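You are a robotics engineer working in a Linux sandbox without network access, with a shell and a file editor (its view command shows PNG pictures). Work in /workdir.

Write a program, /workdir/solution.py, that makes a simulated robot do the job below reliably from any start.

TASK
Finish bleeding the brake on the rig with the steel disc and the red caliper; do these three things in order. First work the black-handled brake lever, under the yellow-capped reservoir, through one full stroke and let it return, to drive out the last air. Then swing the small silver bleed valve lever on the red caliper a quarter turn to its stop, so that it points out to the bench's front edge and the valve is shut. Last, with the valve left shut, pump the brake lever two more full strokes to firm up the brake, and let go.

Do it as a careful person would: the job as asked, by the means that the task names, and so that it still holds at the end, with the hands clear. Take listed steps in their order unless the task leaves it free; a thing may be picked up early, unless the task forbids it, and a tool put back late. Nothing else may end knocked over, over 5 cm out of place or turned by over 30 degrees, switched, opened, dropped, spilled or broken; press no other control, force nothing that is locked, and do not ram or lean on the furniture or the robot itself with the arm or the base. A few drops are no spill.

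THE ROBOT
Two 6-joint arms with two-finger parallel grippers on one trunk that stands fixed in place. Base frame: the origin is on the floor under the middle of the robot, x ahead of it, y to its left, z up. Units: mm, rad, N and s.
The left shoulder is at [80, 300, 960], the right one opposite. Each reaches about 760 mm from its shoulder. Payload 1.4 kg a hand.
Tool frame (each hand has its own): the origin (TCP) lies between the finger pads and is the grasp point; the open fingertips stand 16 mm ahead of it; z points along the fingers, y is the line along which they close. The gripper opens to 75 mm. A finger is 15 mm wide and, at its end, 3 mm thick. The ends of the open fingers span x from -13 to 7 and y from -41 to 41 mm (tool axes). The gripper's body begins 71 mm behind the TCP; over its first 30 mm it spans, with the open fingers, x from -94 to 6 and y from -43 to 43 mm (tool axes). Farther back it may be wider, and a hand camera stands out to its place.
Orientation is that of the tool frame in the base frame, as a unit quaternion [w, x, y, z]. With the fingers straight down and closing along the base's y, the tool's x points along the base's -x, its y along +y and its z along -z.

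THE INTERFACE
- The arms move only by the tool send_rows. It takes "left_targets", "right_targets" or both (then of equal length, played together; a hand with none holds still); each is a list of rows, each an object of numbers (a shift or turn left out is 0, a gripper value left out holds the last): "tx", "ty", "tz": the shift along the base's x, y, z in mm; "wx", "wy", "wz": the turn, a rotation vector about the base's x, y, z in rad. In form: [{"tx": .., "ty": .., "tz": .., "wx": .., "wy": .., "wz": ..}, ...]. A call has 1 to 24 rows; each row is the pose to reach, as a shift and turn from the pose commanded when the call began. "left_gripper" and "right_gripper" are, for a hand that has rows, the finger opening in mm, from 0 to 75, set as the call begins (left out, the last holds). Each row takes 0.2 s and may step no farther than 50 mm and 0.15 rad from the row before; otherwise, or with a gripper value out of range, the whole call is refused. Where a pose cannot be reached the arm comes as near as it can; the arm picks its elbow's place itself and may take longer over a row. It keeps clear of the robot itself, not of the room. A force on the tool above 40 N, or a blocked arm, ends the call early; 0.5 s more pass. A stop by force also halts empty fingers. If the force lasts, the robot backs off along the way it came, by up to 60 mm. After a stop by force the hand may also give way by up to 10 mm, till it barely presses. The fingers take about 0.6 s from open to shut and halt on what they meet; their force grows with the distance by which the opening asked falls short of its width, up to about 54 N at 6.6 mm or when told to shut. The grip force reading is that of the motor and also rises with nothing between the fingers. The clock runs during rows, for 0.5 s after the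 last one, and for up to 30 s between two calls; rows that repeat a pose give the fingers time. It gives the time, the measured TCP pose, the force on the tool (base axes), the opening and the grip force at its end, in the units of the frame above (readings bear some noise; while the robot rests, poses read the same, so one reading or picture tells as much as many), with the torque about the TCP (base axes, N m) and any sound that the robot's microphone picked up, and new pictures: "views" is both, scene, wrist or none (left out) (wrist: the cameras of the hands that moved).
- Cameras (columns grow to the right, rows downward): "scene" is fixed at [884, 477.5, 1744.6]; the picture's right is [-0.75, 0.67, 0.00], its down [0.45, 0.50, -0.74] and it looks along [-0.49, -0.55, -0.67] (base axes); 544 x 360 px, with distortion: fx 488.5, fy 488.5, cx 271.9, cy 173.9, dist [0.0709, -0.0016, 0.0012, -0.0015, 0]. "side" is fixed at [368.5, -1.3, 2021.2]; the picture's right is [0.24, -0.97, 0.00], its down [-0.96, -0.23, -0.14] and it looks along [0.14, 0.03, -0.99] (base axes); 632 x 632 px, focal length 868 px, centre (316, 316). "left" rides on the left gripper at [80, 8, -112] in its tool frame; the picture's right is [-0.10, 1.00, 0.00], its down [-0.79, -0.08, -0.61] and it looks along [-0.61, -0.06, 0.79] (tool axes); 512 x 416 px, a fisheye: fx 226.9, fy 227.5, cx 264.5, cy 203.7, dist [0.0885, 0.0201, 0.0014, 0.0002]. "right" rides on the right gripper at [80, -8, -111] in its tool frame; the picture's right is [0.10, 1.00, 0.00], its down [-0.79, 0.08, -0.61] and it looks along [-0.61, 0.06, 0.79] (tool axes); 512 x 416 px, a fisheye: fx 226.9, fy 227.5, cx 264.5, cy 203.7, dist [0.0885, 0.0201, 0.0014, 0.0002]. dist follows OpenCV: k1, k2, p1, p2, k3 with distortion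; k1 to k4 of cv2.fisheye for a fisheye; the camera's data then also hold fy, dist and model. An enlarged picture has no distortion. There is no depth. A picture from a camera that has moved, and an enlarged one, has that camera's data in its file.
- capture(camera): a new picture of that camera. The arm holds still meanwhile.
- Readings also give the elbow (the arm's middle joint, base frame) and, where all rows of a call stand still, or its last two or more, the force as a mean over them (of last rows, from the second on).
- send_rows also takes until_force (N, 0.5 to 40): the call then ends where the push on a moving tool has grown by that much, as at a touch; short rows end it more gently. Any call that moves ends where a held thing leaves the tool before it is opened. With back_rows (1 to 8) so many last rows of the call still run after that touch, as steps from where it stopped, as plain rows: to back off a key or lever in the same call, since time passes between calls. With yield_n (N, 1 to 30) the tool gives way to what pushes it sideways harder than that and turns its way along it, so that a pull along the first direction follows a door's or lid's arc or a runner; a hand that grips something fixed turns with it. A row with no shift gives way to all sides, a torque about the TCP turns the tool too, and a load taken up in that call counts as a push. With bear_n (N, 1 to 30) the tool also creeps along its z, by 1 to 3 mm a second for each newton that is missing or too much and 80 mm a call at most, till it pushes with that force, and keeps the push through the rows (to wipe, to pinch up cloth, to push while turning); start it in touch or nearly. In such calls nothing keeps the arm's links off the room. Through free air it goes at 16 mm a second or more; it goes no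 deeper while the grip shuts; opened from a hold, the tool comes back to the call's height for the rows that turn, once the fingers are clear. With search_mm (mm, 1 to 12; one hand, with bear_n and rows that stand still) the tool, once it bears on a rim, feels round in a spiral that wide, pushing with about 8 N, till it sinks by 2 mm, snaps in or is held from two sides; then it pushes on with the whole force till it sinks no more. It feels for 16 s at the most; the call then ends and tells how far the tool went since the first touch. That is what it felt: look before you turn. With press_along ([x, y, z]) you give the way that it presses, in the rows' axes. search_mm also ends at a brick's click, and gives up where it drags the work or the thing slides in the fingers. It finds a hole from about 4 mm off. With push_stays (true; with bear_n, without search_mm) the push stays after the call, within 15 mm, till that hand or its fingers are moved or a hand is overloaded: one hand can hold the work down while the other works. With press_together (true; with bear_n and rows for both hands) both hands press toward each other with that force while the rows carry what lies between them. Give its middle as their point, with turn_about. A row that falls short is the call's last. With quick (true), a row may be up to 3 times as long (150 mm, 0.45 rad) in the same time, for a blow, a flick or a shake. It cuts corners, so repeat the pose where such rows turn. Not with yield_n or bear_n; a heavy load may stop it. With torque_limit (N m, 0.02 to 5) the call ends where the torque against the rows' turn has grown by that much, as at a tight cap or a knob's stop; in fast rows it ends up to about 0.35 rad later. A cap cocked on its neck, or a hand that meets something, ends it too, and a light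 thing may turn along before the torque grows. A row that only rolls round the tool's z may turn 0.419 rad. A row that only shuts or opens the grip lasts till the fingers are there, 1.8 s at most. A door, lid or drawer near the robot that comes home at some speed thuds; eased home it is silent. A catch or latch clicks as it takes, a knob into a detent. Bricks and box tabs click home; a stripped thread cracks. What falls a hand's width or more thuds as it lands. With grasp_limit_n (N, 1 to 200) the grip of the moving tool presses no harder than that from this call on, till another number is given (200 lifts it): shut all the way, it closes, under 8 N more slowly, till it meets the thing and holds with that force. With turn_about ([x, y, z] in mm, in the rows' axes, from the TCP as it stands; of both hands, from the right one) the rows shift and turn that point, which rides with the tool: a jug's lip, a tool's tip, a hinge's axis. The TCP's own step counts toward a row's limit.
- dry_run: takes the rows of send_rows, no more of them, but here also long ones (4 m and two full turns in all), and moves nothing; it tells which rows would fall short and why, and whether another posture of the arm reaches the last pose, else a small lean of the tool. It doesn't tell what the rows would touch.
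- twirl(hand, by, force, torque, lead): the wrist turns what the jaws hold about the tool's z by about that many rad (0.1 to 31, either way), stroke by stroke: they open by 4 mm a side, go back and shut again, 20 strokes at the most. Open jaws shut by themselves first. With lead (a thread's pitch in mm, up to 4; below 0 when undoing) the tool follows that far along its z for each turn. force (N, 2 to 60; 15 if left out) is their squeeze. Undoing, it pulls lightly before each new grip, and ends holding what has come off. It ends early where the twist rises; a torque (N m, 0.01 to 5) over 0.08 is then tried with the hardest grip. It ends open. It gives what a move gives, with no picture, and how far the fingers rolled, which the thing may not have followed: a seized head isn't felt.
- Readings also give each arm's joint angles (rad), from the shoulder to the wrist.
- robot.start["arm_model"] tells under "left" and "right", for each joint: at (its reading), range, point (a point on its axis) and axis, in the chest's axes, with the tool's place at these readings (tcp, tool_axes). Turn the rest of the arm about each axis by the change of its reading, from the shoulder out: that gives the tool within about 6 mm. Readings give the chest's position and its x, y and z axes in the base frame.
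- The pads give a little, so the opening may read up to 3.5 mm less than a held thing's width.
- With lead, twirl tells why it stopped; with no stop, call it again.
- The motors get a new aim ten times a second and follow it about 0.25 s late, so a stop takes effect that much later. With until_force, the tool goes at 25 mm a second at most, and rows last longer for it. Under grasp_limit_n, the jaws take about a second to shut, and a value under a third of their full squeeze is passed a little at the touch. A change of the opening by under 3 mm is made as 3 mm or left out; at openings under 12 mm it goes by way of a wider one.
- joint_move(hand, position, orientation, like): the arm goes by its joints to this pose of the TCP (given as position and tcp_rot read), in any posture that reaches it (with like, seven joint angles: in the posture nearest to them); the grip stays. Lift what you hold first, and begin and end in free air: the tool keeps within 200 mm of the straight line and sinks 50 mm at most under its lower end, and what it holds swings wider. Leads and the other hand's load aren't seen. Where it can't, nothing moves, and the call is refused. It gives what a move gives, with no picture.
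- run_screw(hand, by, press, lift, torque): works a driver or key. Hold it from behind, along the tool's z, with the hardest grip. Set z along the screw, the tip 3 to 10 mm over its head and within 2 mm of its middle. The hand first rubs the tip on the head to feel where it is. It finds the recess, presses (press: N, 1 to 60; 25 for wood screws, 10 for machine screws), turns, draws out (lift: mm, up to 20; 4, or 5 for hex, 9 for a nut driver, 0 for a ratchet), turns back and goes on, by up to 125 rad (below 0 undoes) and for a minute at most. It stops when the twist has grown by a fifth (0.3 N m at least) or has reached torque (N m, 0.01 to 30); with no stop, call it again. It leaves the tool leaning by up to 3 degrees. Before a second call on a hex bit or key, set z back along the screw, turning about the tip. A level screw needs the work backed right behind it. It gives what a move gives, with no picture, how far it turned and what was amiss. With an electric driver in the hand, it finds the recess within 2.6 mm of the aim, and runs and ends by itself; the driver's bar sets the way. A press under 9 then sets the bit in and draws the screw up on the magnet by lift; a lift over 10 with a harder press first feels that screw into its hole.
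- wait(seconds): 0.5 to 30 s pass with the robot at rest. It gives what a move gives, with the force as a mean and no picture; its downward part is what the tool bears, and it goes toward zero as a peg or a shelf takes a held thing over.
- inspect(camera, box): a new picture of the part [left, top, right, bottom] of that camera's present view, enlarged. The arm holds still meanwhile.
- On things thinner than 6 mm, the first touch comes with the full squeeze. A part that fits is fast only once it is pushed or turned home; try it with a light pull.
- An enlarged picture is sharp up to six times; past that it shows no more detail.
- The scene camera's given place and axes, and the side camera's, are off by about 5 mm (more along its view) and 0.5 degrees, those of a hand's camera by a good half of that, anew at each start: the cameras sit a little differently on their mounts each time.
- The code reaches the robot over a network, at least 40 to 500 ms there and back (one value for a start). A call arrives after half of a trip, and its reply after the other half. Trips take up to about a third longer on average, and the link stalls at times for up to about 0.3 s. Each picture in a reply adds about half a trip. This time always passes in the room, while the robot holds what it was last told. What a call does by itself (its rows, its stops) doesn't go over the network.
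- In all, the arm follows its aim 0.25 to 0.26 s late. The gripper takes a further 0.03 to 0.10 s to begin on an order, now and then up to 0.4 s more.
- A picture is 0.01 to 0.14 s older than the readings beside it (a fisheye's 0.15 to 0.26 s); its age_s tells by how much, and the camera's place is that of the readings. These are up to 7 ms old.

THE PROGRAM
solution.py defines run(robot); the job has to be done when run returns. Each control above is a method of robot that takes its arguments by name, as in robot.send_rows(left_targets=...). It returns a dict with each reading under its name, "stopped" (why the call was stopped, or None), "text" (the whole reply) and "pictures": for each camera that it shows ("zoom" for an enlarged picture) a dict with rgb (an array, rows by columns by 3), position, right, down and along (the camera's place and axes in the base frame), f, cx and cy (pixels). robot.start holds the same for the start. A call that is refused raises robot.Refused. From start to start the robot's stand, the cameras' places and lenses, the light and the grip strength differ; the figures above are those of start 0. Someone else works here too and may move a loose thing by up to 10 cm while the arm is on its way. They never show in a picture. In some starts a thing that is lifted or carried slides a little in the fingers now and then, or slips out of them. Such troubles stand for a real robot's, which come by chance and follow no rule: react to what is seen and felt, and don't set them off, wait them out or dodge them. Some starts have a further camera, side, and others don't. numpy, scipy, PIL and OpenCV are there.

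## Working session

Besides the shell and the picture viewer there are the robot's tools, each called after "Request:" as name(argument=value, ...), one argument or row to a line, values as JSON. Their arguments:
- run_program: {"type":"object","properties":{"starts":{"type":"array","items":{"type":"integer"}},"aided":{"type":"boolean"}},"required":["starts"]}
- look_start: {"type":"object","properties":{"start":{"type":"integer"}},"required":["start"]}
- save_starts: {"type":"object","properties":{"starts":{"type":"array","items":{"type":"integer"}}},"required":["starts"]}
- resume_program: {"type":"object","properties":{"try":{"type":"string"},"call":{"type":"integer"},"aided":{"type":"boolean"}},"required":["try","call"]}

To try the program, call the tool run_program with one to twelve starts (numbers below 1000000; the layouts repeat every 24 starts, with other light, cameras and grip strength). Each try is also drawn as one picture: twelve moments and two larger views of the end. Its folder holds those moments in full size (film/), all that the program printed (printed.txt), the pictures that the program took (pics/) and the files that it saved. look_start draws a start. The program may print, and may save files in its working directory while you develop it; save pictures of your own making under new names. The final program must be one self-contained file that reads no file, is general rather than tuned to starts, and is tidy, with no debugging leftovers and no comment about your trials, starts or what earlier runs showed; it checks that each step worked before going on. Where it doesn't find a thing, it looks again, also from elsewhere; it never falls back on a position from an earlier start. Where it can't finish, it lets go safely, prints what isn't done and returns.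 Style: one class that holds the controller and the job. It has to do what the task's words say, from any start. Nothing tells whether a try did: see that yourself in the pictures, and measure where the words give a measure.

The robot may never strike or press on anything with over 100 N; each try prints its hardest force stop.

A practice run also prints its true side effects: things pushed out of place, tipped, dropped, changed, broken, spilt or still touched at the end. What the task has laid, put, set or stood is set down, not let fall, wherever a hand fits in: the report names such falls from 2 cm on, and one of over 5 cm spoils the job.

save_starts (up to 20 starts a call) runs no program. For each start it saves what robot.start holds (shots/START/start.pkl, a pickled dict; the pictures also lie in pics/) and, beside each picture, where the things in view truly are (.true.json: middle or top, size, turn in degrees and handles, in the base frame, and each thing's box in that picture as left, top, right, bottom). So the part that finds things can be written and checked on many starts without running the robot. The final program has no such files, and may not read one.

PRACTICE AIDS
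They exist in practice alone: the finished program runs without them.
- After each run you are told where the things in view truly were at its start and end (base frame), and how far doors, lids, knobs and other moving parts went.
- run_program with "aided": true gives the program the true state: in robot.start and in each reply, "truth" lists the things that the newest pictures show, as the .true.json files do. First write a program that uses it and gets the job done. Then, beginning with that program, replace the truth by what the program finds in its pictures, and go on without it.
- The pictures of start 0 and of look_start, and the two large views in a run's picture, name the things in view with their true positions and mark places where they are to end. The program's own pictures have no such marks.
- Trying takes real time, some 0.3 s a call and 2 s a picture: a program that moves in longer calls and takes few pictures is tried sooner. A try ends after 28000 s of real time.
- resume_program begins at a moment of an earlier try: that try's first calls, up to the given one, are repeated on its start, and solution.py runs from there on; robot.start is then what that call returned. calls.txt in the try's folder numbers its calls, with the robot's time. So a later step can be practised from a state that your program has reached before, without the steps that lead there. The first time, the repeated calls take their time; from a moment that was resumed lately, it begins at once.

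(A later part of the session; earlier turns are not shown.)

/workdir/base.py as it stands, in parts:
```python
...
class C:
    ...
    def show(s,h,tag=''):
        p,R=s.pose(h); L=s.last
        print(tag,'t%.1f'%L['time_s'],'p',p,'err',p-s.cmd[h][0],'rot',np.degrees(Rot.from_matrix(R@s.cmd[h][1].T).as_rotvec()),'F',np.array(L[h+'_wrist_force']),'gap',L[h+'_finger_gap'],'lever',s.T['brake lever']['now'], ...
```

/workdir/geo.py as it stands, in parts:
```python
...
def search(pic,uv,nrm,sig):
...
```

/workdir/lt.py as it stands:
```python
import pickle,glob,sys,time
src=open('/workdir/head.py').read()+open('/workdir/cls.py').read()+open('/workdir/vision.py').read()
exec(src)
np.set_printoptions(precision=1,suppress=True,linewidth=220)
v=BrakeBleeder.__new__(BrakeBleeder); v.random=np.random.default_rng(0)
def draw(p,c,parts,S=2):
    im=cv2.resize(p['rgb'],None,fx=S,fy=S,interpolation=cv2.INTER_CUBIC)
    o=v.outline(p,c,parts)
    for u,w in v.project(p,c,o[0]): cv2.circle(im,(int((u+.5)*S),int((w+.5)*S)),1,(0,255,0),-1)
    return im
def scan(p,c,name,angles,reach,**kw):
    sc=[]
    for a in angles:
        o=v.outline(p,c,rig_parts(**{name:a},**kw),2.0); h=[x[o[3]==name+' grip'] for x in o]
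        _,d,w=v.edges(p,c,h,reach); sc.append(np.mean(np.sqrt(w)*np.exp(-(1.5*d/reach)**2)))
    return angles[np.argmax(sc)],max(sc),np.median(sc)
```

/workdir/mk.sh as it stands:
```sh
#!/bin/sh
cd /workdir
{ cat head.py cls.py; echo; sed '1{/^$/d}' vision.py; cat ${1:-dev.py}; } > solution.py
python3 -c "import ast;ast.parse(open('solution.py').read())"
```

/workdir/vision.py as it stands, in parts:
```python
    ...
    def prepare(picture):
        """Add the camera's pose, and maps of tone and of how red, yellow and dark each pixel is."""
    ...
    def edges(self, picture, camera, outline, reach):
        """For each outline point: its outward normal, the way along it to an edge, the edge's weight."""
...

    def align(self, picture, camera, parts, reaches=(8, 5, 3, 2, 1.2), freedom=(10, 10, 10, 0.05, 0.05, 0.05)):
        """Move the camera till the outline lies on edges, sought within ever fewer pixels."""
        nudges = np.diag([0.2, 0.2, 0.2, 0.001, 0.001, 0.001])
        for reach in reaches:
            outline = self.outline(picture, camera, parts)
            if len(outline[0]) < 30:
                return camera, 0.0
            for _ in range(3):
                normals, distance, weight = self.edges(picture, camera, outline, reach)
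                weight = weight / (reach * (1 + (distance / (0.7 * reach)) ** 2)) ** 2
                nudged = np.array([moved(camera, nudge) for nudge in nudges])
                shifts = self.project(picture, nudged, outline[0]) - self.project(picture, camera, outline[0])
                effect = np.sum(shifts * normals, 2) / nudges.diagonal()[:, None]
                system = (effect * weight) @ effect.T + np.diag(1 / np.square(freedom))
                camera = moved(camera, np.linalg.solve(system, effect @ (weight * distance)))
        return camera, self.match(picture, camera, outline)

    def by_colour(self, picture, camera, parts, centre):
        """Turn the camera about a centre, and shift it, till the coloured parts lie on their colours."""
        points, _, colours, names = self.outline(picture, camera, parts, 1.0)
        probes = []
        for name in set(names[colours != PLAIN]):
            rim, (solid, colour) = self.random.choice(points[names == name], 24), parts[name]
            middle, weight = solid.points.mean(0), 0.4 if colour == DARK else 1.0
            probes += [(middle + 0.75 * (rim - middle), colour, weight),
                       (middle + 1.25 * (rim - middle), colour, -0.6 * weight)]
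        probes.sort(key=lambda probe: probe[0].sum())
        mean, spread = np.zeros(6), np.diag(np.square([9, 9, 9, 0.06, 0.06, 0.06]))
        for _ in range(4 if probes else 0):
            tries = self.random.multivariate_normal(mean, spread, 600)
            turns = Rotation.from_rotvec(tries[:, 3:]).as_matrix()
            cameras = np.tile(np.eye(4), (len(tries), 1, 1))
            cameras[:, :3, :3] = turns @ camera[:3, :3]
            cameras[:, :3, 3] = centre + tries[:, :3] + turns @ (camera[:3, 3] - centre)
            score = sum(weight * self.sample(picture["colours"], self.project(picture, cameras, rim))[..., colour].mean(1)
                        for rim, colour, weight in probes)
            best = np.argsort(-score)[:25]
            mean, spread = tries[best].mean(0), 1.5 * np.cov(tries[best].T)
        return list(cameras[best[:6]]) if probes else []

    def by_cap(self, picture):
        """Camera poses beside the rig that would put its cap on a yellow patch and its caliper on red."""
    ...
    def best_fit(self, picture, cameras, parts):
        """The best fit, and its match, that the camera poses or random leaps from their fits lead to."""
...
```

```bash
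cd /workdir && cat > head.py <<'EOF'
"""Finish bleeding the brake: one stroke, shut the bleed valve, two more strokes.

The rig is described by a few convex solids, whose outlines are fitted to the camera pictures.
A fit tells where the rig stands, how far its levers are turned, and where a hand truly is beside
it, which the arm's readings tell only roughly. The left hand works the brake lever and the right
hand swings the valve.

Units are mm, N and degrees; poses are 4 x 4 matrices. The rig's frame has its origin on the
valve's pivot, x away from the bench's front edge, y toward the reservoir and z up.
"""
import itertools

import cv2
import numpy as np
from scipy.spatial import ConvexHull
from scipy.spatial.transform import Rotation

LEVER_PIVOT = np.array([-30.0, 235.0, -45.0])
LEVER_SLOPE = 16.0      # of the resting brake lever, above the level
LEVER_TRAVEL = 22.0     # a full stroke
LEVER_WIDTH = 22.0
VALVE_TRAVEL = 90.0     # from along the bench to its front edge
VALVE_WIDTH = 16.0
CAP_CENTRE = np.array([35.0, 185.0, 29.7])
CAP_WIDTH = 62.4
RED, YELLOW, DARK, PLAIN = range(4)
SIDES = {"left": 1, "right": -1}
ROW_KEYS = ("tx", "ty", "tz", "wx", "wy", "wz")


def pose(position=(0, 0, 0), turn=(0, 0, 0)):
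    """A pose from a position and a rotation matrix or vector (rad)."""
    result = np.eye(4)
    result[:3, :3] = turn if np.ndim(turn) == 2 else Rotation.from_rotvec(turn).as_matrix()
    result[:3, 3] = position
    return result


def tool_pose(position, heading, tilt):
    """Fingers that close level, tilted from straight down toward the heading."""
    lean = Rotation.from_euler("ZY", [heading, -tilt], degrees=True).as_matrix()
    return pose(position, lean @ np.diag([-1.0, 1.0, -1.0]))


def offset(start, end):
    """The shift and the turn (rad), six numbers, that lead from one pose to another."""
    turn = Rotation.from_matrix(end[:3, :3] @ start[:3, :3].T).as_rotvec()
    return np.r_[end[:3, 3] - start[:3, 3], turn]


def moved(start, by):
    """The pose that an offset leads to."""
    return pose(start[:3, 3] + by[:3], Rotation.from_rotvec(by[3:]).as_matrix() @ start[:3, :3])


def unit(vectors):
    return vectors / (np.linalg.norm(vectors, axis=-1, keepdims=True) + 1e-9)


def box(low, high, chamfer=0.0):
    middle, half = np.add(low, high) / 2, np.subtract(high, low) / 2
    signs = np.array(list(itertools.product((-1, 1), repeat=3)))
    return ConvexHull(np.vstack([middle + signs * (half - chamfer * (1 - axis)) for axis in np.eye(3)]))


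def rod(start, end, radius, sides=24):
    across = np.linalg.svd([np.subtract(end, start)])[2][1:]
    angles = np.arange(sides) * 2 * np.pi / sides
    ring = radius * np.c_[np.cos(angles), np.sin(angles)] @ across
    return ConvexHull(np.vstack([start + ring, end + ring]))


def lever_point(radius, angle):
    """A point on the brake lever's axis, with the lever pressed down by the angle."""
    slope = np.radians(LEVER_SLOPE - angle)
    return LEVER_PIVOT + radius * np.array([-np.cos(slope), 0, np.sin(slope)])


def valve_point(radius, angle):
    """A point on the valve lever's axis, with the lever swung toward shut by the angle."""
    return -radius * np.array([np.sin(np.radians(angle)), np.cos(np.radians(angle)), 0])


def lever_grasp(angle):
    """The left tool on the brake lever's handle; it tilts less than the lever, as the load bends the arm."""
    return tool_pose(lever_point(145, angle) - (0, 0, 2), 0, 46 + 0.6 * angle)


def valve_grasp(angle):
    """The right tool on the valve lever's handle, as nearly in line with it as the arm allows."""
    return tool_pose(valve_point(68, angle) - (0, 0, 2.5), np.clip(VALVE_TRAVEL - angle, 0, 60), 84)


def rig_parts(lever=0.0, valve=0.0):
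    """The rig as convex solids with their colours, without a lever whose angle is None."""
    parts = {
        "caliper": (box((-15.2, -60.3, -67.8), (55.2, 40, -12.9), 12.7), RED),
        "disc": (rod((55, -45, -100), (60.3, -45, -100), 99.9, 48), PLAIN),
        "cap": (rod(CAP_CENTRE - (0, 0, 9.1), CAP_CENTRE + (0, 0, 9.1), CAP_WIDTH / 2), YELLOW),
        "reservoir": (rod(CAP_CENTRE - (0, 0, 58.4), CAP_CENTRE - (0, 0, 9.1), 32), DARK),
        "block": (box((-20, 140, -60), (77, 250, -29.7), 6.6), PLAIN),
        "post": (box((21.1, 181.1, -223.6), (58.2, 218.4, -60)), DARK),
        "plate": (box((-130, -130, -230), (130, 270, -223.6)), PLAIN),
        "gauge": (rod((-24.8, 90, -170), (0.7, 90, -170), 33.7), PLAIN),
        "jar": (rod((-90, -10, -223.6), (-90, -10, -141), 24.6), PLAIN),
        "lever hub": (rod(LEVER_PIVOT - (0, 11, 0), LEVER_PIVOT + (0, 11, 0), 12.2), PLAIN),
        "valve hub": (rod((0, 0, -8), (0, 0, 8), 9), PLAIN),
    }
    if lever is not None:
        parts["lever shaft"] = rod(LEVER_PIVOT, lever_point(67.7, lever), 7), PLAIN
        parts["lever handle"] = rod(lever_point(67.7, lever), lever_point(166, lever), LEVER_WIDTH / 2), DARK
    if valve is not None:
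        parts["valve shaft"] = rod((0, 0, 0), valve_point(34.4, valve), 4), PLAIN
        parts["valve handle"] = rod(valve_point(34.4, valve), valve_point(85.4, valve), VALVE_WIDTH / 2), PLAIN
    return parts


EOF
cat > cls.py <<'EOF'
class BrakeBleeder:
    """The job, the arms' controller, and the fitting of the rig to pictures."""

    ATTEMPTS = 4
    OPENINGS = {"left": 75, "right": 62}
    VIEWS = {"left": tool_pose(LEVER_PIVOT + (-170, 0, 100), 0, 48),
             "right": tool_pose((-110, -100, 70), 30, 65)}
    MOST_FORCE = 35.0
    MOST_LEAD = 170.0           # of the aim ahead of a pushing tool
    FREE_LEAD = np.array([15, 15, 15, 0.05, 0.05, 0.05])    # and ahead of a tool in free air
    JOINT_STIFFNESS = 80e3      # of the shoulder and the elbow, in N mm per rad
    SURE_MATCH = 0.68           # ends the search for a better fit
    LEAST_MATCH = 0.56          # below this a fit is not believed
    HEADINGS = Rotation.from_euler("z", np.arange(-48, 49, 3)[:, None], degrees=True).as_matrix()

    def __init__(self, robot):
        self.robot = robot
        self.state = dict(robot.start)
        self.random = np.random.default_rng(0)
        self.aim = {hand: self.reading(hand) for hand in SIDES}     # the pose last commanded
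        self.error = {hand: np.zeros(6) for hand in SIDES}          # from a tool's true pose to its reading
        self.rig = None                                             # the rig's pose in the base frame
        self.valve = 0.0                                            # how far the valve has been swung

    # The job

    def work(self):
        steps = [("find the rig", self.find_rig),
                 ("work the brake lever through one stroke", lambda: self.pump(1)),
                 ("shut the bleed valve", self.shut_valve),
                 ("pump the brake lever twice more", lambda: self.pump(2))]
        try:
            while steps:
                steps[0][1]()
                steps.pop(0)
            print("The brake is bled and its valve is shut.")
        except (RuntimeError, self.robot.Refused) as trouble:
            print(f"Not done: {'; '.join(name for name, _ in steps)} ({trouble}).")

    def find_rig(self):
        """Seek the rig with the fixed cameras, then with the raised hands' cameras too."""
        fixed = [name for name in ("side", "scene") if name in self.robot.start["pictures"]]
        found = any(self.sight(self.robot.start["pictures"][name]) for name in fixed)
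        for hand, side in SIDES.items():
            self.travel(hand, tool_pose((380, 300 * side, 980), 0, 10), tool_pose((370, 300 * side, 1100), 0, 45))
            self.park(hand)
        for inward, hand in itertools.product((20, 35, 0, -20), SIDES):
            if not found:
                self.park(hand, inward)
                found = any(self.sight(self.capture(name)) for name in [hand] + fixed)
        if not found:
            raise RuntimeError("no camera shows the rig")

    def pump(self, strokes):
        """Work the brake lever through so many full strokes, and see it back at rest."""
        self.survey("left", rig_parts(valve=self.valve))
        for _ in range(self.ATTEMPTS):
            try:
                held = self.take("left", lever_grasp(0), 35, LEVER_WIDTH)
                while held and strokes:
                    full, held = self.stroke()
                    strokes -= full
            finally:
                self.let_go("left", 35)
            if self.seen_angle("lever", self.survey("left", rig_parts(None, self.valve))) > 3:
                raise RuntimeError("the brake lever does not return")
            if not strokes:
                return self.park("left")
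        raise RuntimeError("the brake lever does not go through its stroke")

    def stroke(self):
        """Press the held brake lever and lead it back. Tell whether it got to its stop, and is held at rest."""
        rest, height, error = self.aim["left"], self.reading("left")[2, 3], self.error["left"]
        start, held = self.felt_angle("left"), True
        while held and self.felt_angle("left") - start < LEVER_TRAVEL - 3:
            held = self.push("left", lever_grasp, 10, 5)
        angles, stalled = [0.0], False
        while held and not stalled:
            held = self.push("left", lever_grasp, 7, 2)
            view = self.look("left", rig_parts(None, self.valve))
            if view:
                angles.append(self.seen_angle("lever", view))
                stalled = angles[-1] > LEVER_TRAVEL - 1 and angles[-1] - angles[-2] < 0.6
        self.error["left"] = error
        self.move("left", [pose((0, 0, 6)) @ rest], 8)
        full = angles[-1] > LEVER_TRAVEL - 1
        return full, full and self.holds("left", LEVER_WIDTH) and self.reading("left")[2, 3] > height - 5

    def shut_valve(self):
        """Swing the valve lever to its stop, and see that it points to the bench's front edge."""
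        self.valve = self.seen_angle("valve", self.survey("right", rig_parts(valve=None)))
        for _ in range(self.ATTEMPTS):
            try:
                stalled = self.take("right", valve_grasp(self.valve), 50, VALVE_WIDTH) and self.swing()
            finally:
                self.let_go("right", 55)
            self.valve = self.seen_angle("valve", self.survey("right", rig_parts(valve=None)))
            if self.valve > VALVE_TRAVEL - (5 if stalled else 1.5):
                return self.park("right")
        raise RuntimeError("the valve lever does not reach its stop")

    def swing(self):
        """Lead the held valve lever round. Tell whether it stalled where its stop is."""
        angles = [self.felt_angle("right")] * 2
        while angles[-1] < VALVE_TRAVEL + 25:
            near = angles[-1] > VALVE_TRAVEL - 8
            held = self.push("right", valve_grasp, *((7, 2) if near else (10, 5)))
            angles.append(self.felt_angle("right"))
            stalled = near and angles[-1] - angles[-3] < 2
            if stalled or not held:
                return stalled
        return False

    # Handling a lever

    def take(self, hand, grasp, standoff, width):
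        """Come to a handle by sight and shut the fingers. Tell whether they hold it."""
        before, parts = grasp @ pose((0, 0, -standoff)), rig_parts(valve=self.valve)
        self.travel(hand, self.target(hand, before), opening=self.OPENINGS[hand])
        self.look(hand, parts)
        self.settle(hand, before, 4)
        self.settle(hand, grasp, 4)
        self.look(hand, parts)
        self.settle(hand, grasp, 2)
        self.move(hand, [self.aim[hand]] * 4, opening=0)
        return self.holds(hand, width)

    def holds(self, hand, width):
        return self.state[hand + "_finger_gap"] > width - 4

    def felt_angle(self, hand):
        """The angle of a hand's lever, as the tool's place tells it."""
        x, y, z = self.place(hand)[:3, 3]
        if hand == "left":
            return LEVER_SLOPE - np.degrees(np.arctan2(z - LEVER_PIVOT[2], LEVER_PIVOT[0] - x))
        return np.degrees(np.arctan2(-x, -y))

    def push(self, hand, grasp, step, row):
        """Aim a step farther along a held lever's arc, and give way to the force across the arc.

        Tell whether the hand can push on: it still holds the lever and is not overloaded.
        """
        angle, force = self.felt_angle(hand), np.array(self.state[hand + "_wrist_force"])
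        aim = self.target(hand, grasp(angle))
        way = unit(offset(aim, self.target(hand, grasp(angle + 1)))[:3])
        aim[:3, 3] = self.aim[hand][:3, 3] + step * way + 0.5 * self.give(hand) @ (force - way * (force @ way))
        return (self.move(hand, [aim], row)
                and self.holds(hand, VALVE_WIDTH)
                and np.linalg.norm(self.state[hand + "_wrist_force"]) < self.MOST_FORCE
                and np.linalg.norm(offset(self.reading(hand), aim)[:3]) < self.MOST_LEAD)

    def let_go(self, hand, standoff):
        """Stop pushing, open the fingers and draw straight back."""
        self.move(hand, [self.reading(hand)], 10)
        self.move(hand, [self.aim[hand]] * 3, opening=self.OPENINGS[hand])
        self.aim[hand] = self.reading(hand)
        self.move(hand, [self.aim[hand] @ pose((0, 0, -standoff))], 15)

    # The arms

    def reading(self, hand):
        """A tool's pose in the base frame, as the motors tell it."""
        turn = Rotation.from_quat(np.roll(self.state[hand + "_tcp_rot"], -1))
        return pose(self.state[hand + "_position"], turn.as_matrix())

    def place(self, hand):
        """A tool's true pose in the rig's frame."""
        return np.linalg.inv(self.rig) @ moved(self.reading(hand), -self.error[hand])

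    def target(self, hand, place):
        """What a tool reads when it truly has this pose in the rig's frame."""
        return moved(self.rig @ place, self.error[hand])

    def give(self, hand):
        """The matrix that tells how far the soft shoulder and elbow give under a force on the tool."""
        model, angles = self.robot.start["arm_model"][hand], self.state[hand + "_joint angles"]
        link = pose(self.state["chest position"], np.transpose(self.state["chest axes"]))
        sweeps = []
        for angle, at, point, axis in zip(angles[:4], model["at"], model["point"], model["axis"]):
            link = link @ pose(point, np.multiply(axis, angle - at))
            sweeps.append(np.cross(link[:3, :3] @ axis, self.state[hand + "_position"] - link[:3, 3]))
            link = link @ pose(np.negative(point))
        return np.transpose(sweeps) @ sweeps / self.JOINT_STIFFNESS

    def move(self, hand, aims, row=30.0, opening=None):
        """Command a hand through poses, in rows no longer than given. Tell whether nothing stopped it."""
        path = [self.aim[hand]]
        for aim in aims:
            start, way = path[-1], offset(path[-1], aim)
            count = int(max(np.linalg.norm(way[:3]) / row, np.linalg.norm(way[3:]) / 0.12)) + 1
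            path += [moved(start, way * (index + 1) / count) for index in range(count)]
        grip = {} if opening is None else {hand + "_gripper": opening}
        for first in range(1, len(path), 24):
            part = path[first:first + 24]
            rows = [dict(zip(ROW_KEYS, offset(self.aim[hand], aim).tolist())) for aim in part]
            self.state.update(self.robot.send_rows(**{hand + "_targets": rows}, **grip))
            if self.state["stopped"]:
                self.aim[hand] = self.reading(hand)
                return False
            self.aim[hand] = part[-1]
        return True

    def travel(self, hand, *aims, opening=None):
        """Move through free air."""
        if not self.move(hand, aims, opening=opening):
            raise RuntimeError(f"the {hand} arm was stopped on its way")

    def settle(self, hand, place, tolerance):
        """Bring a tool to a pose in the rig's frame, aiming past it by what the joints' friction holds back."""
        target = self.target(hand, place)
        for _ in range(8):
            if abs(offset(self.reading(hand), target)[:3]).max() < tolerance:
                break
            lead = offset(self.reading(hand), self.aim[hand]).clip(-self.FREE_LEAD, self.FREE_LEAD)
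            if not self.move(hand, [moved(target, lead)], 12):
                break

    def park(self, hand, inward=20):
        """Hold a hand high before the trunk and clear of the bench, with its camera toward the bench."""
        self.travel(hand, tool_pose((380, 280 * SIDES[hand], 1200), -inward * SIDES[hand], 60))

    # Seeing

    def capture(self, camera):
        """A picture taken once the arms have come to rest."""
        self.state.update(self.robot.wait(seconds=0.5))
        return self.robot.capture(camera=camera)["pictures"][camera]

    def sight(self, picture):
        """Seek the rig anywhere in a picture. Tell whether it was found."""
        picture = self.prepare(picture)
        camera, match = self.best_fit(picture, self.by_cap(picture), rig_parts())
        if match >= self.LEAST_MATCH:
            rig = picture["pose"] @ np.linalg.inv(camera)
            self.rig = pose(rig[:3, 3], (0, 0, np.arctan2(rig[1, 0], rig[0, 0])))
        return match >= self.LEAST_MATCH

    def look(self, hand, parts, anywhere=False):
        """Learn from its camera where a hand truly is. Give the picture and the camera's pose, or None."""
        picture = self.prepare(self.capture(hand))
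        mount = np.linalg.inv(self.reading(hand)) @ picture["pose"]
        guesses = [self.place(hand) @ mount]
        guesses += self.by_colour(picture, guesses[0], parts, self.place(hand)[:3, 3])
        camera, match = self.best_fit(picture, guesses + (self.by_cap(picture) if anywhere else []), parts)
        if match < self.LEAST_MATCH:
            return None
        self.error[hand] = offset(self.rig @ camera @ np.linalg.inv(mount), self.reading(hand))
        return picture, camera

    def survey(self, hand, parts):
        """Look at the whole rig from before a hand's lever, and from other places if it does not show."""
        for shift in [(0, 0, 0), (-30, 0, 20), (-50, 40, 40), (-50, -40, 40), (-90, 0, 30)]:
            self.travel(hand, self.target(hand, pose(shift) @ self.VIEWS[hand]))
            view = self.look(hand, parts, anywhere=any(shift))
            if view:
                return view
        raise RuntimeError(f"the {hand} hand's camera does not show the rig")

    def seen_angle(self, name, view):
        """The angle of the "lever" or the "valve" at which its handle's outline lies best on edges."""
        travel = LEVER_TRAVEL if name == "lever" else VALVE_TRAVEL
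        angles, scores = np.linspace(-0.05, 1.05, 100) * travel, []
        for angle in angles:
            outline = self.outline(*view, rig_parts(**{"valve": self.valve, name: angle}), 2.0)
            handle = [values[outline[3] == name + " handle"] for values in outline]
            scores.append(self.support(*view, handle))
        return float(angles[np.argmax(scores)].clip(0, travel))
EOF
python3 - <<'EOF'
s=open('/workdir/vision.py').read()
s=s.replace("cameras[best[:6]]","cameras[best[:3]]")
s=s.replace('''    def align(self''','''    def support(self, picture, camera, outline):
        """How strong and how near the edges along an outline are."""
        if len(outline[0]) < 10:
            return 0.0
        _, distance, weight = self.edges(picture, camera, outline, 2.0)
        return float(np.mean(np.sqrt(weight) * np.exp(-0.56 * distance ** 2)))

    def align(self''')
open('/workdir/vision.py','w').write(s)
EOF
cat > t2.py <<'EOF'
exec(open('/workdir/lt.py').read())
for f in sorted(glob.glob('runs/00[78]_*/looks.pkl'))[int(sys.argv[1])::2]:
    D=pickle.load(open(f,'rb')); out=[]
    R=[d for d in D if d[0]=='right']
    for d in (R[0],R[-1]):
        p=v.prepare(d[1]); v.valve=0; c,q=v.best_fit(p,[d[2]],rig_parts(valve=None)); t=time.time()
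        out.append('V %.2f %.1f/%.1f'%(q,v.seen_angle('valve',(p,c)),90-d[4]))
    d=D[0]; p=v.prepare(d[1]); c,q=v.best_fit(p,[d[2]],rig_parts(None)); out.append('rest %.2f %.1f'%(q,v.seen_angle('lever',(p,c))))
    for d in D:
        if d[0]!='left_end': continue
        _,p,place,L,V,rd,gap=d; v.valve=90-V
        p=v.prepare(p); parts=rig_parts(None,90-V); g=place@np.linalg.inv(rd)@p['pose']
        c,q=v.best_fit(p,[g]+v.by_colour(p,g,parts,place[:3,3]),parts); t=time.time()
        out.append('L %.2f %.1f/%.1f'%(q,v.seen_angle('lever',(p,c)),L))
    print(f[5:16],' | '.join(out),'%.1fs'%(time.time()-t))
EOF
(python3 t2.py 0 > g1.txt & python3 t2.py 1 > g2.txt; wait); cat g1.txt g2.txt
```

```text
007_start16 V 0.76 1.5/0.0 | V 0.76 90.0/90.0 | rest 0.86 0.6 7.3s
008_start1/ V 0.79 1.5/0.0 | V 0.79 90.0/90.0 | rest 0.78 0.6 | L 0.65 21.4/20.5 | L 0.65 20.7/20.1 | L 0.63 20.9/20.5 3.5s
008_start3/ V 0.80 1.5/0.0 | V 0.82 90.0/90.0 | rest 0.83 0.6 | L 0.69 21.1/20.5 | L 0.70 19.9/19.7 | L 0.69 21.1/20.7 3.7s
008_start5/ V 0.79 1.5/0.0 | V 0.78 90.0/90.0 | rest 0.85 0.6 | L 0.70 22.0/22.0 | L 0.71 22.0/22.0 | L 0.72 22.0/22.0 1.9s
008_start0/ V 0.78 0.5/0.0 | V 0.80 90.0/90.0 | rest 0.76 0.1 | L 0.68 21.9/21.3 | L 0.69 20.9/20.2 | L 0.68 22.0/22.0 2.6s
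008_start2/ V 0.75 1.5/0.0 | V 0.76 89.5/90.0 | rest 0.83 0.6 | L 0.73 22.0/22.0 | L 0.71 22.0/22.0 | L 0.74 22.0/22.0 3.5s
008_start4/ V 0.74 1.5/0.0 | V 0.76 88.5/90.0 | rest 0.87 0.6 | L 0.69 22.0/22.0 | L 0.74 22.0/22.0 | L 0.74 22.0/22.0 3.7s
```

```bash
cd /workdir && sed -i 's/return float(angles\[np.argmax(scores)\].clip(0, travel))/return float(angles[np.argmax(scores)])/; s/np.linspace(-0.05, 1.05, 100)/np.linspace(-0.08, 1.08, 110)/; s/angles\[-1\] - angles\[-2\] < 0.6/angles[-1] - angles[-2] < 0.5/' cls.py && cat > dev.py <<'EOF'


import pickle
np.set_printoptions(precision=1,suppress=True,linewidth=220)
DROP=()
class Dev(BrakeBleeder):
    def __init__(s,robot):
        s.log=open('log.txt','w'); s.D=[]; s.T={}
        for k in DROP: robot.start['pictures'].pop(k,None)
        super().__init__(robot); s.tr()
    def p(s,*a): print('t%.0f'%s.state['time_s'],*a,file=s.log,flush=True)
    def tr(s):
        for t in s.state.get('truth',[]): s.T[t['name']]=t
        return 'L %s V %s G %s'%tuple(s.T.get(n,{}).get('now') for n in ('brake lever','bleed valve lever','brake bleeding rig gauge needle'))
    def push(s,h,*a):
        r=super().push(h,*a)
        s.p(' push',h,r,'%.1f'%s.felt_angle(h),'F',np.array(s.state[h+'_wrist_force']),'lag',offset(s.aim[h],s.reading(h))*[1,1,1,57.3,57.3,57.3],'pl',s.place(h)[:3,3],'gap',s.state[h+'_finger_gap'],s.tr()); return r
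    def move(s,h,aims,row=30.,opening=None):
        for k in list(s.state):
            if 'reach' in k or k=='heard': del s.state[k]
        r=super().move(h,aims,row,opening)
        for k in s.state:
            if 'reach' in k or k=='heard' or (k=='stopped' and s.state[k]): s.p('  !!',k,s.state[k])
        return r
    def best_fit(s,p,*a):
        r=super().best_fit(p,*a); s.q=r[1]; s.pic=({k:v for k,v in p.items() if k not in('tone','colours')},r[0]); return r
    def look(s,h,parts,anywhere=False):
        r=super().look(h,parts,anywhere); s.p('look',h,'%.2f'%s.q,bool(r),'err',s.error[h]*[1,1,1,57.3,57.3,57.3],'pl',s.place(h)[:3,3],s.tr())
        s.D.append((h,*s.pic,s.q,s.tr(),s.reading(h),s.state[h+'_finger_gap'],s.place(h)))
        return r
    def settle(s,h,pl,tol):
        t=s.state['time_s']; super().settle(h,pl,tol); s.p('settle',offset(pl,s.place(h))*[1,1,1,57.3,57.3,57.3],'%.1fs'%(s.state['time_s']-t),s.tr())
    def take(s,h,*a):
        r=super().take(h,*a); s.p('take',h,r,s.state[h+'_finger_gap'],s.state[h+'_gripper_force'],s.place(h)[:3,3],s.tr()); return r
    def stroke(s):
        r=super().stroke(); s.p('stroke',r,s.place('left')[:3,3],np.array(s.state['left_wrist_force']),s.tr()); return r
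    def swing(s):
        r=super().swing(); s.p('swing',r,s.tr()); return r
    def let_go(s,h,*a):
        super().let_go(h,*a); s.p('let go',s.tr())
    def seen_angle(s,n,*a):
        r=super().seen_angle(n,*a); s.p('seen',n,'%.1f'%r,s.tr()); return r
    def sight(s,p):
        r=super().sight(p); s.p('sight',r,'%.2f'%s.q,None if s.rig is None else offset(np.eye(4),s.rig)*[1,1,1,57.3,57.3,57.3]); return r
def run(robot):
    d=Dev(robot)
    try: d.work()
    finally: pickle.dump(d.D,open('looks.pkl','wb'))
EOF
./mk.sh
cat > summ.py <<'EOF'
import sys,glob,re
for d in sorted(glob.glob('runs/%s_*'%sys.argv[1])):
    L=open(d+'/log.txt').read().split('\n'); print('==',d,open(d+'/printed.txt').read().strip()[-200:])
    seg=[]; looks=[]; seen=[]; other=[]
    for l in L:
        w=l.split()
        if len(w)<2: continue
        T=l.split(' L ')[-1].split()
        if w[1]=='push':
            F=[float(x) for x in re.search(r'F \[(.*?)\]',l).group(1).split()]; seg.append((float(w[4]),sum(x*x for x in F)**.5,T[2],w[3],l.split('gap')[1].split()[0]))
        elif w[1]=='seen': seen.append('%s/%s'%(w[3],T[0] if w[2]=='lever' else T[2]))
        elif w[1] in('stroke','swing'):
            print('  ',' '.join(w[:4 if w[1]=='stroke' else 3]).replace('np.True_','T').replace('True','T'),'n',len(seg),'Fmax %.0f'%max(s[1] for s in seg),'felt',' '.join('%.1f'%s[0]+('/'+s[2] if w[1]=='swing' else '') for s in seg[-4:]),'gap',seg[-1][4],'seen',*seen,'back',T[0] if w[1]=='stroke' else ''); seg=[];seen=[]
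        elif w[1]=='look': looks.append(w[2][0]+w[3][1:]+('' if w[4]=='True' else '!'))
        elif '!!' in l and 'thud' in l: looks.append('thud')
        elif '!!' in l or 'False' in l or 'take right' in l or w[1]=='sight': print('  ',l[:150])
    print('  ',' '.join(looks),*seen,L[-2].split()[0])
EOF
```

```text
(no output)
```

Request:
run_program(
  starts=[0,1,3],
  aided=true,
)

```text
start 0: the program ran to its end; ended at 232 s after 139 calls; force stops 0; side effects: none; picture: runs/009_start0/film.png
truly, at the start (base frame, mm): brake lever middle [544.0, 165.0, 1066.0], turned to -0.0 degrees (shut 0.0, open 22.0); bleed valve lever middle [650.0, -108.0, 1090.0], turned to 90.0 degrees (shut 0.0, open 90.0); sleeved wire middle [480.0, 350.0, 863.0], turned 90.0 degrees; tarnished points cover middle [530.0, 430.0, 873.0], turned 90.0 degrees; locating dowel middle [570.0, -370.0, 894.0], slid to 0.0 (shut 0.0, open 10.0); crankcase cover middle [570.0, -370.0, 875.0], turned 90.0 degrees; brake fluid cup middle [650.0, 270.0, 895.0], turned 90.0 degrees; cordless heat gun middle [689.0, 428.0, 890.0], turned 90.0 degrees; rubber mallet middle [750.0, -360.0, 889.0], turned 90.0 degrees; brake bleeding rig gauge needle middle [627.0, 27.0, 913.0], turned to -0.0 degrees (shut 0.0, open 270.0); bolt middle [606.0, 611.0, 866.0], turned -147.0 degrees; heat gun switch middle [762.0, 390.0, 943.0], turned to -0.0 degrees (shut 0.0, open 56.0); drill drawer middle [600.0, 600.0, 724.0], slid to 0.0 (shut 0.0, open 340.0); brake fluid reservoir middle [685.0, 115.0, 1085.0], slid to -0.0 (shut 0.0, open 0.0); brake fluid reservoir cap middle [685.0, 115.0, 1120.0], turned 90.0 degrees; polishing mop middle [650.0, 611.0, 1040.0], turned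 to 0.0 degrees (shut 0.0, open 360.0)
truly, at the end (base frame, mm): brake lever middle [544.0, 165.0, 1066.0], turned to -0.0 degrees (shut 0.0, open 22.0); bleed valve lever middle [612.0, -70.0, 1090.0], turned to -0.0 degrees (shut 0.0, open 90.0); brake fluid reservoir cap middle [685.0, 115.0, 1120.0], turned 90.0 degrees; sleeved wire middle [480.0, 350.0, 863.0], turned 90.0 degrees; air box lid middle [632.0, -535.0, 1201.0], turned to -0.0 degrees (shut 0.0, open 100.0); brake fluid reservoir middle [685.0, 115.0, 1085.0], slid to -0.0 (shut 0.0, open 0.0); locating dowel middle [570.0, -370.0, 894.0], slid to 0.0 (shut 0.0, open 10.0); crankcase cover middle [570.0, -370.0, 875.0], turned 90.0 degrees; tarnished points cover middle [530.0, 430.0, 873.0], turned 90.0 degrees; brake fluid cup middle [650.0, 270.0, 895.0], turned 90.0 degrees; engine throttle middle [611.0, -630.0, 1168.0], turned to -0.0 degrees (shut 0.0, open 56.0)
truly, parts that move: brake lever turns from 0 (shut) to 22 (open) degrees: -0 at the start, -0 to 22 on the way, -0 at the end; bleed valve lever turns from 0 (shut) to 90 (open) degrees: 90 at the start, -0 to 90 on the way, -0 at the end; locating dowel slides from 0 (shut) to 10 (open) mm: 0 at the start, 0 to 0 on the way, 0 at the end; brake bleeding rig gauge needle turns from 0 (shut) to 270 (open) degrees: -0 at the start, -0 to 93 on the way, 0.5 at the end; heat gun switch turns from 0 (shut) to 56 (open) degrees: -0 at the start, -0 to -0 on the way, -0 at the end; drill drawer slides from 0 (shut) to 340 (open) mm: 0 at the start, 0 to 0 on the way, 0 at the end; brake fluid reservoir slides from 0 (shut) to 0 (open) mm: -0 at the start, -0 to -0 on the way, -0 at the end; polishing mop turns from 0 (shut) to 360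 (open) degrees: 0 at the start, 0 to 0 on the way, 0 at the end
The brake is bled and its valve is shut.

start 1: the program ran to its end; ended at 267 s after 156 calls; force stops 0; side effects: none; picture: runs/009_start1/film.png
truly, at the start (base frame, mm): brake lever middle [544.0, 65.0, 1066.0], turned to -0.0 degrees (shut 0.0, open 22.0); bleed valve lever middle [650.0, -208.0, 1090.0], turned to 90.0 degrees (shut 0.0, open 90.0); sleeved wire middle [480.0, 250.0, 863.0], turned 90.0 degrees; tarnished points cover middle [530.0, 330.0, 873.0], turned 90.0 degrees; locating dowel middle [570.0, -470.0, 894.0], slid to 0.0 (shut 0.0, open 10.0); crankcase cover middle [570.0, -470.0, 875.0], turned 90.0 degrees; brake fluid cup middle [650.0, 170.0, 895.0], turned 90.0 degrees; bolt middle [606.0, 511.0, 866.0], turned -147.0 degrees; cordless heat gun middle [689.0, 328.0, 890.0], turned 90.0 degrees; brake bleeding rig gauge needle middle [627.0, -73.0, 913.0], turned to -0.0 degrees (shut 0.0, open 270.0); drill drawer middle [600.0, 500.0, 724.0], slid to 0.0 (shut 0.0, open 340.0); rubber mallet middle [750.0, -460.0, 889.0], turned 90.0 degrees; polishing mop middle [650.0, 511.0, 1040.0], turned to 0.0 degrees (shut 0.0, open 360.0); heat gun switch middle [762.0, 290.0, 943.0], turned to -0.0 degrees (shut 0.0, open 56.0); polisher switch middle [567.0, 700.0, 898.0], turned to -0.0 degrees (shut 0.0, open 56.0); brake fluid reservoir middle [685.0, 15.0, 1085.0], slid to -0.0 (shut 0.0, open 0.0)
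truly, at the end (base frame, mm): brake lever middle [544.0, 65.0, 1066.0], turned to -0.0 degrees (shut 0.0, open 22.0); bleed valve lever middle [612.0, -170.0, 1090.0], turned to 0.0 degrees (shut 0.0, open 90.0); sleeved wire middle [480.0, 250.0, 863.0], turned 90.0 degrees; tarnished points cover middle [530.0, 330.0, 873.0], turned 90.0 degrees; locating dowel middle [570.0, -470.0, 894.0], slid to 0.0 (shut 0.0, open 10.0); polishing mop middle [650.0, 511.0, 1040.0], turned to 0.0 degrees (shut 0.0, open 360.0); crankcase cover middle [570.0, -470.0, 875.0], turned 90.0 degrees; brake fluid reservoir cap middle [685.0, 15.0, 1120.0], turned 90.0 degrees; brake bleeding rig gauge needle middle [627.0, -73.0, 913.0], turned to 0.4 degrees (shut 0.0, open 270.0); brake fluid reservoir middle [685.0, 15.0, 1085.0], slid to -0.0 (shut 0.0, open 0.0); air box lid middle [632.0, -635.0, 1201.0], turned to -0.0 degrees (shut 0.0, open 100.0); brake fluid cup middle [650.0, 170.0, 895.0], turned 90.0 degrees
truly, parts that move: brake lever turns from 0 (shut) to 22 (open) degrees: -0 at the start, -0 to 22 on the way, -0 at the end; bleed valve lever turns from 0 (shut) to 90 (open) degrees: 90 at the start, -0 to 90 on the way, 0 at the end; locating dowel slides from 0 (shut) to 10 (open) mm: 0 at the start, 0 to 0 on the way, 0 at the end; brake bleeding rig gauge needle turns from 0 (shut) to 270 (open) degrees: -0 at the start, -0 to 93.4 on the way, 0.4 at the end; drill drawer slides from 0 (shut) to 340 (open) mm: 0 at the start, 0 to 0 on the way, 0 at the end; polishing mop turns from 0 (shut) to 360 (open) degrees: 0 at the start, 0 to 0 on the way, 0 at the end; heat gun switch turns from 0 (shut) to 56 (open) degrees: -0 at the start, -0 to -0 on the way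, -0 at the end; polisher switch turns from 0 (shut) to 56 (open) degrees: -0 at the start, -0 to -0 on the way, -0 at the end
The brake is bled and its valve is shut.

start 3: the program ran to its end; ended at 256 s after 164 calls; force stops 4, the hardest at 40 N; side effects: none; picture: runs/009_start3/film.png
truly, at the start (base frame, mm): brake lever middle [544.0, 165.0, 1066.0], turned to -0.0 degrees (shut 0.0, open 22.0); bleed valve lever middle [650.0, -108.0, 1090.0], turned to 90.0 degrees (shut 0.0, open 90.0); sleeved wire middle [480.0, 350.0, 863.0], turned 90.0 degrees; tarnished points cover middle [530.0, 430.0, 873.0], turned 90.0 degrees; crankcase cover middle [570.0, -370.0, 875.0], turned 90.0 degrees; brake fluid cup middle [650.0, 270.0, 895.0], turned 90.0 degrees; cordless heat gun middle [689.0, 428.0, 890.0], turned 90.0 degrees; rubber mallet middle [750.0, -360.0, 889.0], turned 90.0 degrees; brake bleeding rig gauge needle middle [627.0, 27.0, 913.0], turned to -0.0 degrees (shut 0.0, open 270.0); heat gun switch middle [762.0, 390.0, 943.0], turned to -0.0 degrees (shut 0.0, open 56.0); bolt middle [606.0, 611.0, 866.0], turned -147.0 degrees; brake fluid reservoir middle [685.0, 115.0, 1085.0], slid to -0.0 (shut 0.0, open 0.0); drill drawer middle [600.0, 600.0, 724.0], slid to 0.0 (shut 0.0, open 340.0); brake fluid reservoir cap middle [685.0, 115.0, 1120.0], turned 90.0 degrees; polishing mop middle [650.0, 611.0, 1040.0], turned to 0.0 degrees (shut 0.0, open 360.0)
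truly, at the end (base frame, mm): brake lever middle [544.0, 165.0, 1066.0], turned to -0.0 degrees (shut 0.0, open 22.0); bleed valve lever middle [650.0, -108.0, 1090.0], turned to 90.0 degrees (shut 0.0, open 90.0); brake fluid reservoir cap middle [685.0, 115.0, 1120.0], turned 90.0 degrees; brake fluid reservoir middle [685.0, 115.0, 1085.0], slid to -0.0 (shut 0.0, open 0.0); brake bleeding rig gauge needle middle [627.0, 27.0, 913.0], turned to -0.0 degrees (shut 0.0, open 270.0); sleeved wire middle [480.0, 350.0, 863.0], turned 90.0 degrees; brake fluid cup middle [650.0, 270.0, 895.0], turned 90.0 degrees; air box lid middle [632.0, -535.0, 1201.0], turned to -0.0 degrees (shut 0.0, open 100.0); locating dowel middle [570.0, -370.0, 894.0], slid to 0.0 (shut 0.0, open 10.0); tarnished points cover middle [530.0, 430.0, 873.0], turned 90.0 degrees; crankcase cover middle [570.0, -370.0, 875.0], turned 90.0 degrees; engine throttle middle [611.0, -630.0, 1168.0], turned to -0.0 degrees (shut 0.0, open 56.0); cordless heat gun middle [689.0, 428.0, 890.0], turned 90.0 degrees; heat gun switch middle [762.0, 390.0, 943.0], turned to -0.0 degrees (shut 0.0, open 56.0)
truly, parts that move: brake lever turns from 0 (shut) to 22 (open) degrees: -0 at the start, -0 to 22 on the way, -0 at the end; bleed valve lever turns from 0 (shut) to 90 (open) degrees: 90 at the start, 90 to 90 on the way, 90 at the end; brake bleeding rig gauge needle turns from 0 (shut) to 270 (open) degrees: -0 at the start, -0 to -0 on the way, -0 at the end; heat gun switch turns from 0 (shut) to 56 (open) degrees: -0 at the start, -0 to -0 on the way, -0 at the end; brake fluid reservoir slides from 0 (shut) to 0 (open) mm: -0 at the start, -0 to -0 on the way, -0 at the end; drill drawer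 slides from 0 (shut) to 340 (open) mm: 0 at the start, 0 to 0 on the way, 0 at the end; polishing mop turns from 0 (shut) to 360 (open) degrees: 0 at the start, 0 to 0 on the way, 0 at the end; air box lid turns from 0 (shut) to 100 (open) degrees: -0 at the start, -0 to -0 on the way, -0 at the end
Not done: work the brake lever through one stroke; shut the bleed valve; pump the brake lever twice more (the brake lever does not go through its stroke).
```

```bash
cd /workdir && python3 summ.py 009
```

```text
== runs/009_start0 The brake is bled and its valve is shut.
   t0 sight True 0.89 [ 652.1  -68.9 1084.9    0.     0.    -0.1]
   t65 stroke (T, T) n 13 Fmax 25 felt 20.0 22.8 24.7 23.8 gap 22.1 seen 21.0/20.2 22.6/22.0 22.6/22.0 back -0.0
   t93 take right True 23.2 53.7 [ -8.6 -68.3  -1.7] L -0.0 V 79.6 G -0.0
   t115 swing T n 17 Fmax 19 felt 90.2/2.6 92.6/-0.0 93.3/-0.0 93.7/-0.0 gap 17.4 seen 0.6/-0.0 0.5/90.0 back 
   t180 stroke (T, T) n 13 Fmax 24 felt 19.7 22.2 23.4 23.7 gap 22.1 seen 89.5/-0.0 20.5/19.8 21.9/21.4 22.4/22.0 back -0.0
   t222 stroke (T, T) n 14 Fmax 29 felt 21.0 23.9 24.7 23.4 gap 22.1 seen 21.9/21.4 22.6/22.0 22.8/22.0 back -0.0
   l.75 l.82 l.79 l.72 thud l.67 l.67 l.78 r.80 r.77 r.74 r.81 l.76 l.83 l.78 l.70 thud l.70 l.66 thud l.69 l.66 l.64 l.78 0.6/-0.0 t228
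== runs/009_start1 The brake is bled and its valve is shut.
   t0 sight True 0.89 [ 646.8 -171.  1090.6    0.     0.    -0.2]
   t76 stroke (T, T) n 16 Fmax 31 felt 26.8 25.0 27.3 28.2 gap 21.7 seen 18.6/18.1 21.4/19.6 22.1/21.7 22.1/22.0 back -0.0
   t104 take right True 15.6 58.2 [-24.2 -63.   -3.7] L -0.0 V 69.8 G -0.0
   t124 swing T n 15 Fmax 17 felt 86.5/6.2 92.3/-0.0 92.7/-0.0 93.4/-0.0 gap 16.4 seen 0.3/-0.0 1.4/90.0 back 
   t202 stroke (T, T) n 16 Fmax 31 felt 23.2 23.6 25.3 25.4 gap 22.0 seen 90.5/0.0 19.1/18.6 21.0/20.2 22.4/21.6 22.6/22.0 back -0.0
   t256 stroke (T, T) n 18 Fmax 37 felt 27.1 23.8 25.6 26.3 gap 21.7 seen 20.2/19.7 21.0/20.5 22.1/22.0 22.1/22.0 back -0.0
   l.76 l.84 l.79 l.65 l.63 thud l.64 l.71 l.78 r.78 r.73 r.69 r.81 l.77 l.83 l.80 l.66 l.64 thud l.64 l.67 l.65 l.67 thud l.67 l.71 l.81 0.8/-0.0 t263
== runs/009_start3 Not done: work the brake lever through one stroke; shut the bleed valve; pump the brake lever twice more (the brake lever does not go through its stroke).
   t0 sight True 0.87 [ 647.4  -62.6 1086.7    0.     0.    -0. ]
   t59   !! stopped stopped in row 8 (left hand): the force on the tool passed its limit at 40 N (the readings are from after the stop); the commanded po
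   t66 stroke (False, False) n 16 Fmax 33 felt 22.3 24.9 24.7 4.6 gap 22.0 seen 21.2/20.5 21.9/21.9 4.1/4.5 back 0.0
   t118   !! stopped stopped in row 11 (left hand): the force on the tool passed its limit at 40 N (the readings are from after the stop); the commanded 
   t124 stroke (False, False) n 15 Fmax 30 felt 21.4 24.3 24.1 5.2 gap 22.0 seen 0.3/-0.0 20.5/19.8 22.1/21.2 2.9/2.8 back 0.0
   t183   !! stopped stopped in row 9 (left hand): the force on the tool passed its limit at 40 N (the readings are from after the stop); the commanded p
   t189 stroke (False, False) n 16 Fmax 33 felt 22.4 22.0 23.6 4.4 gap 22.0 seen 0.6/-0.0 19.8/19.2 21.0/20.3 22.4/22.0 4.8/4.8 back -0.0
   t243   !! stopped stopped in row 11 (left hand): the force on the tool passed its limit at 40 N (the readings are from after the stop); the commanded 
   t249 stroke (False, False) n 16 Fmax 33 felt 22.3 24.6 24.8 5.6 gap 22.0 seen 0.3/-0.0 21.4/20.6 22.4/21.9 4.6/4.9 back 0.0
   l.82 l.86 l.82 l.67 thud l.69 l.71 l.83 l.85 l.84 l.68 thud l.67 l.72 l.82 l.83 l.83 l.69 l.68 thud l.67 l.75 l.83 l.88 l.84 l.68 thud l.68 l.70 l.83 0.3/-0.0 t255
```

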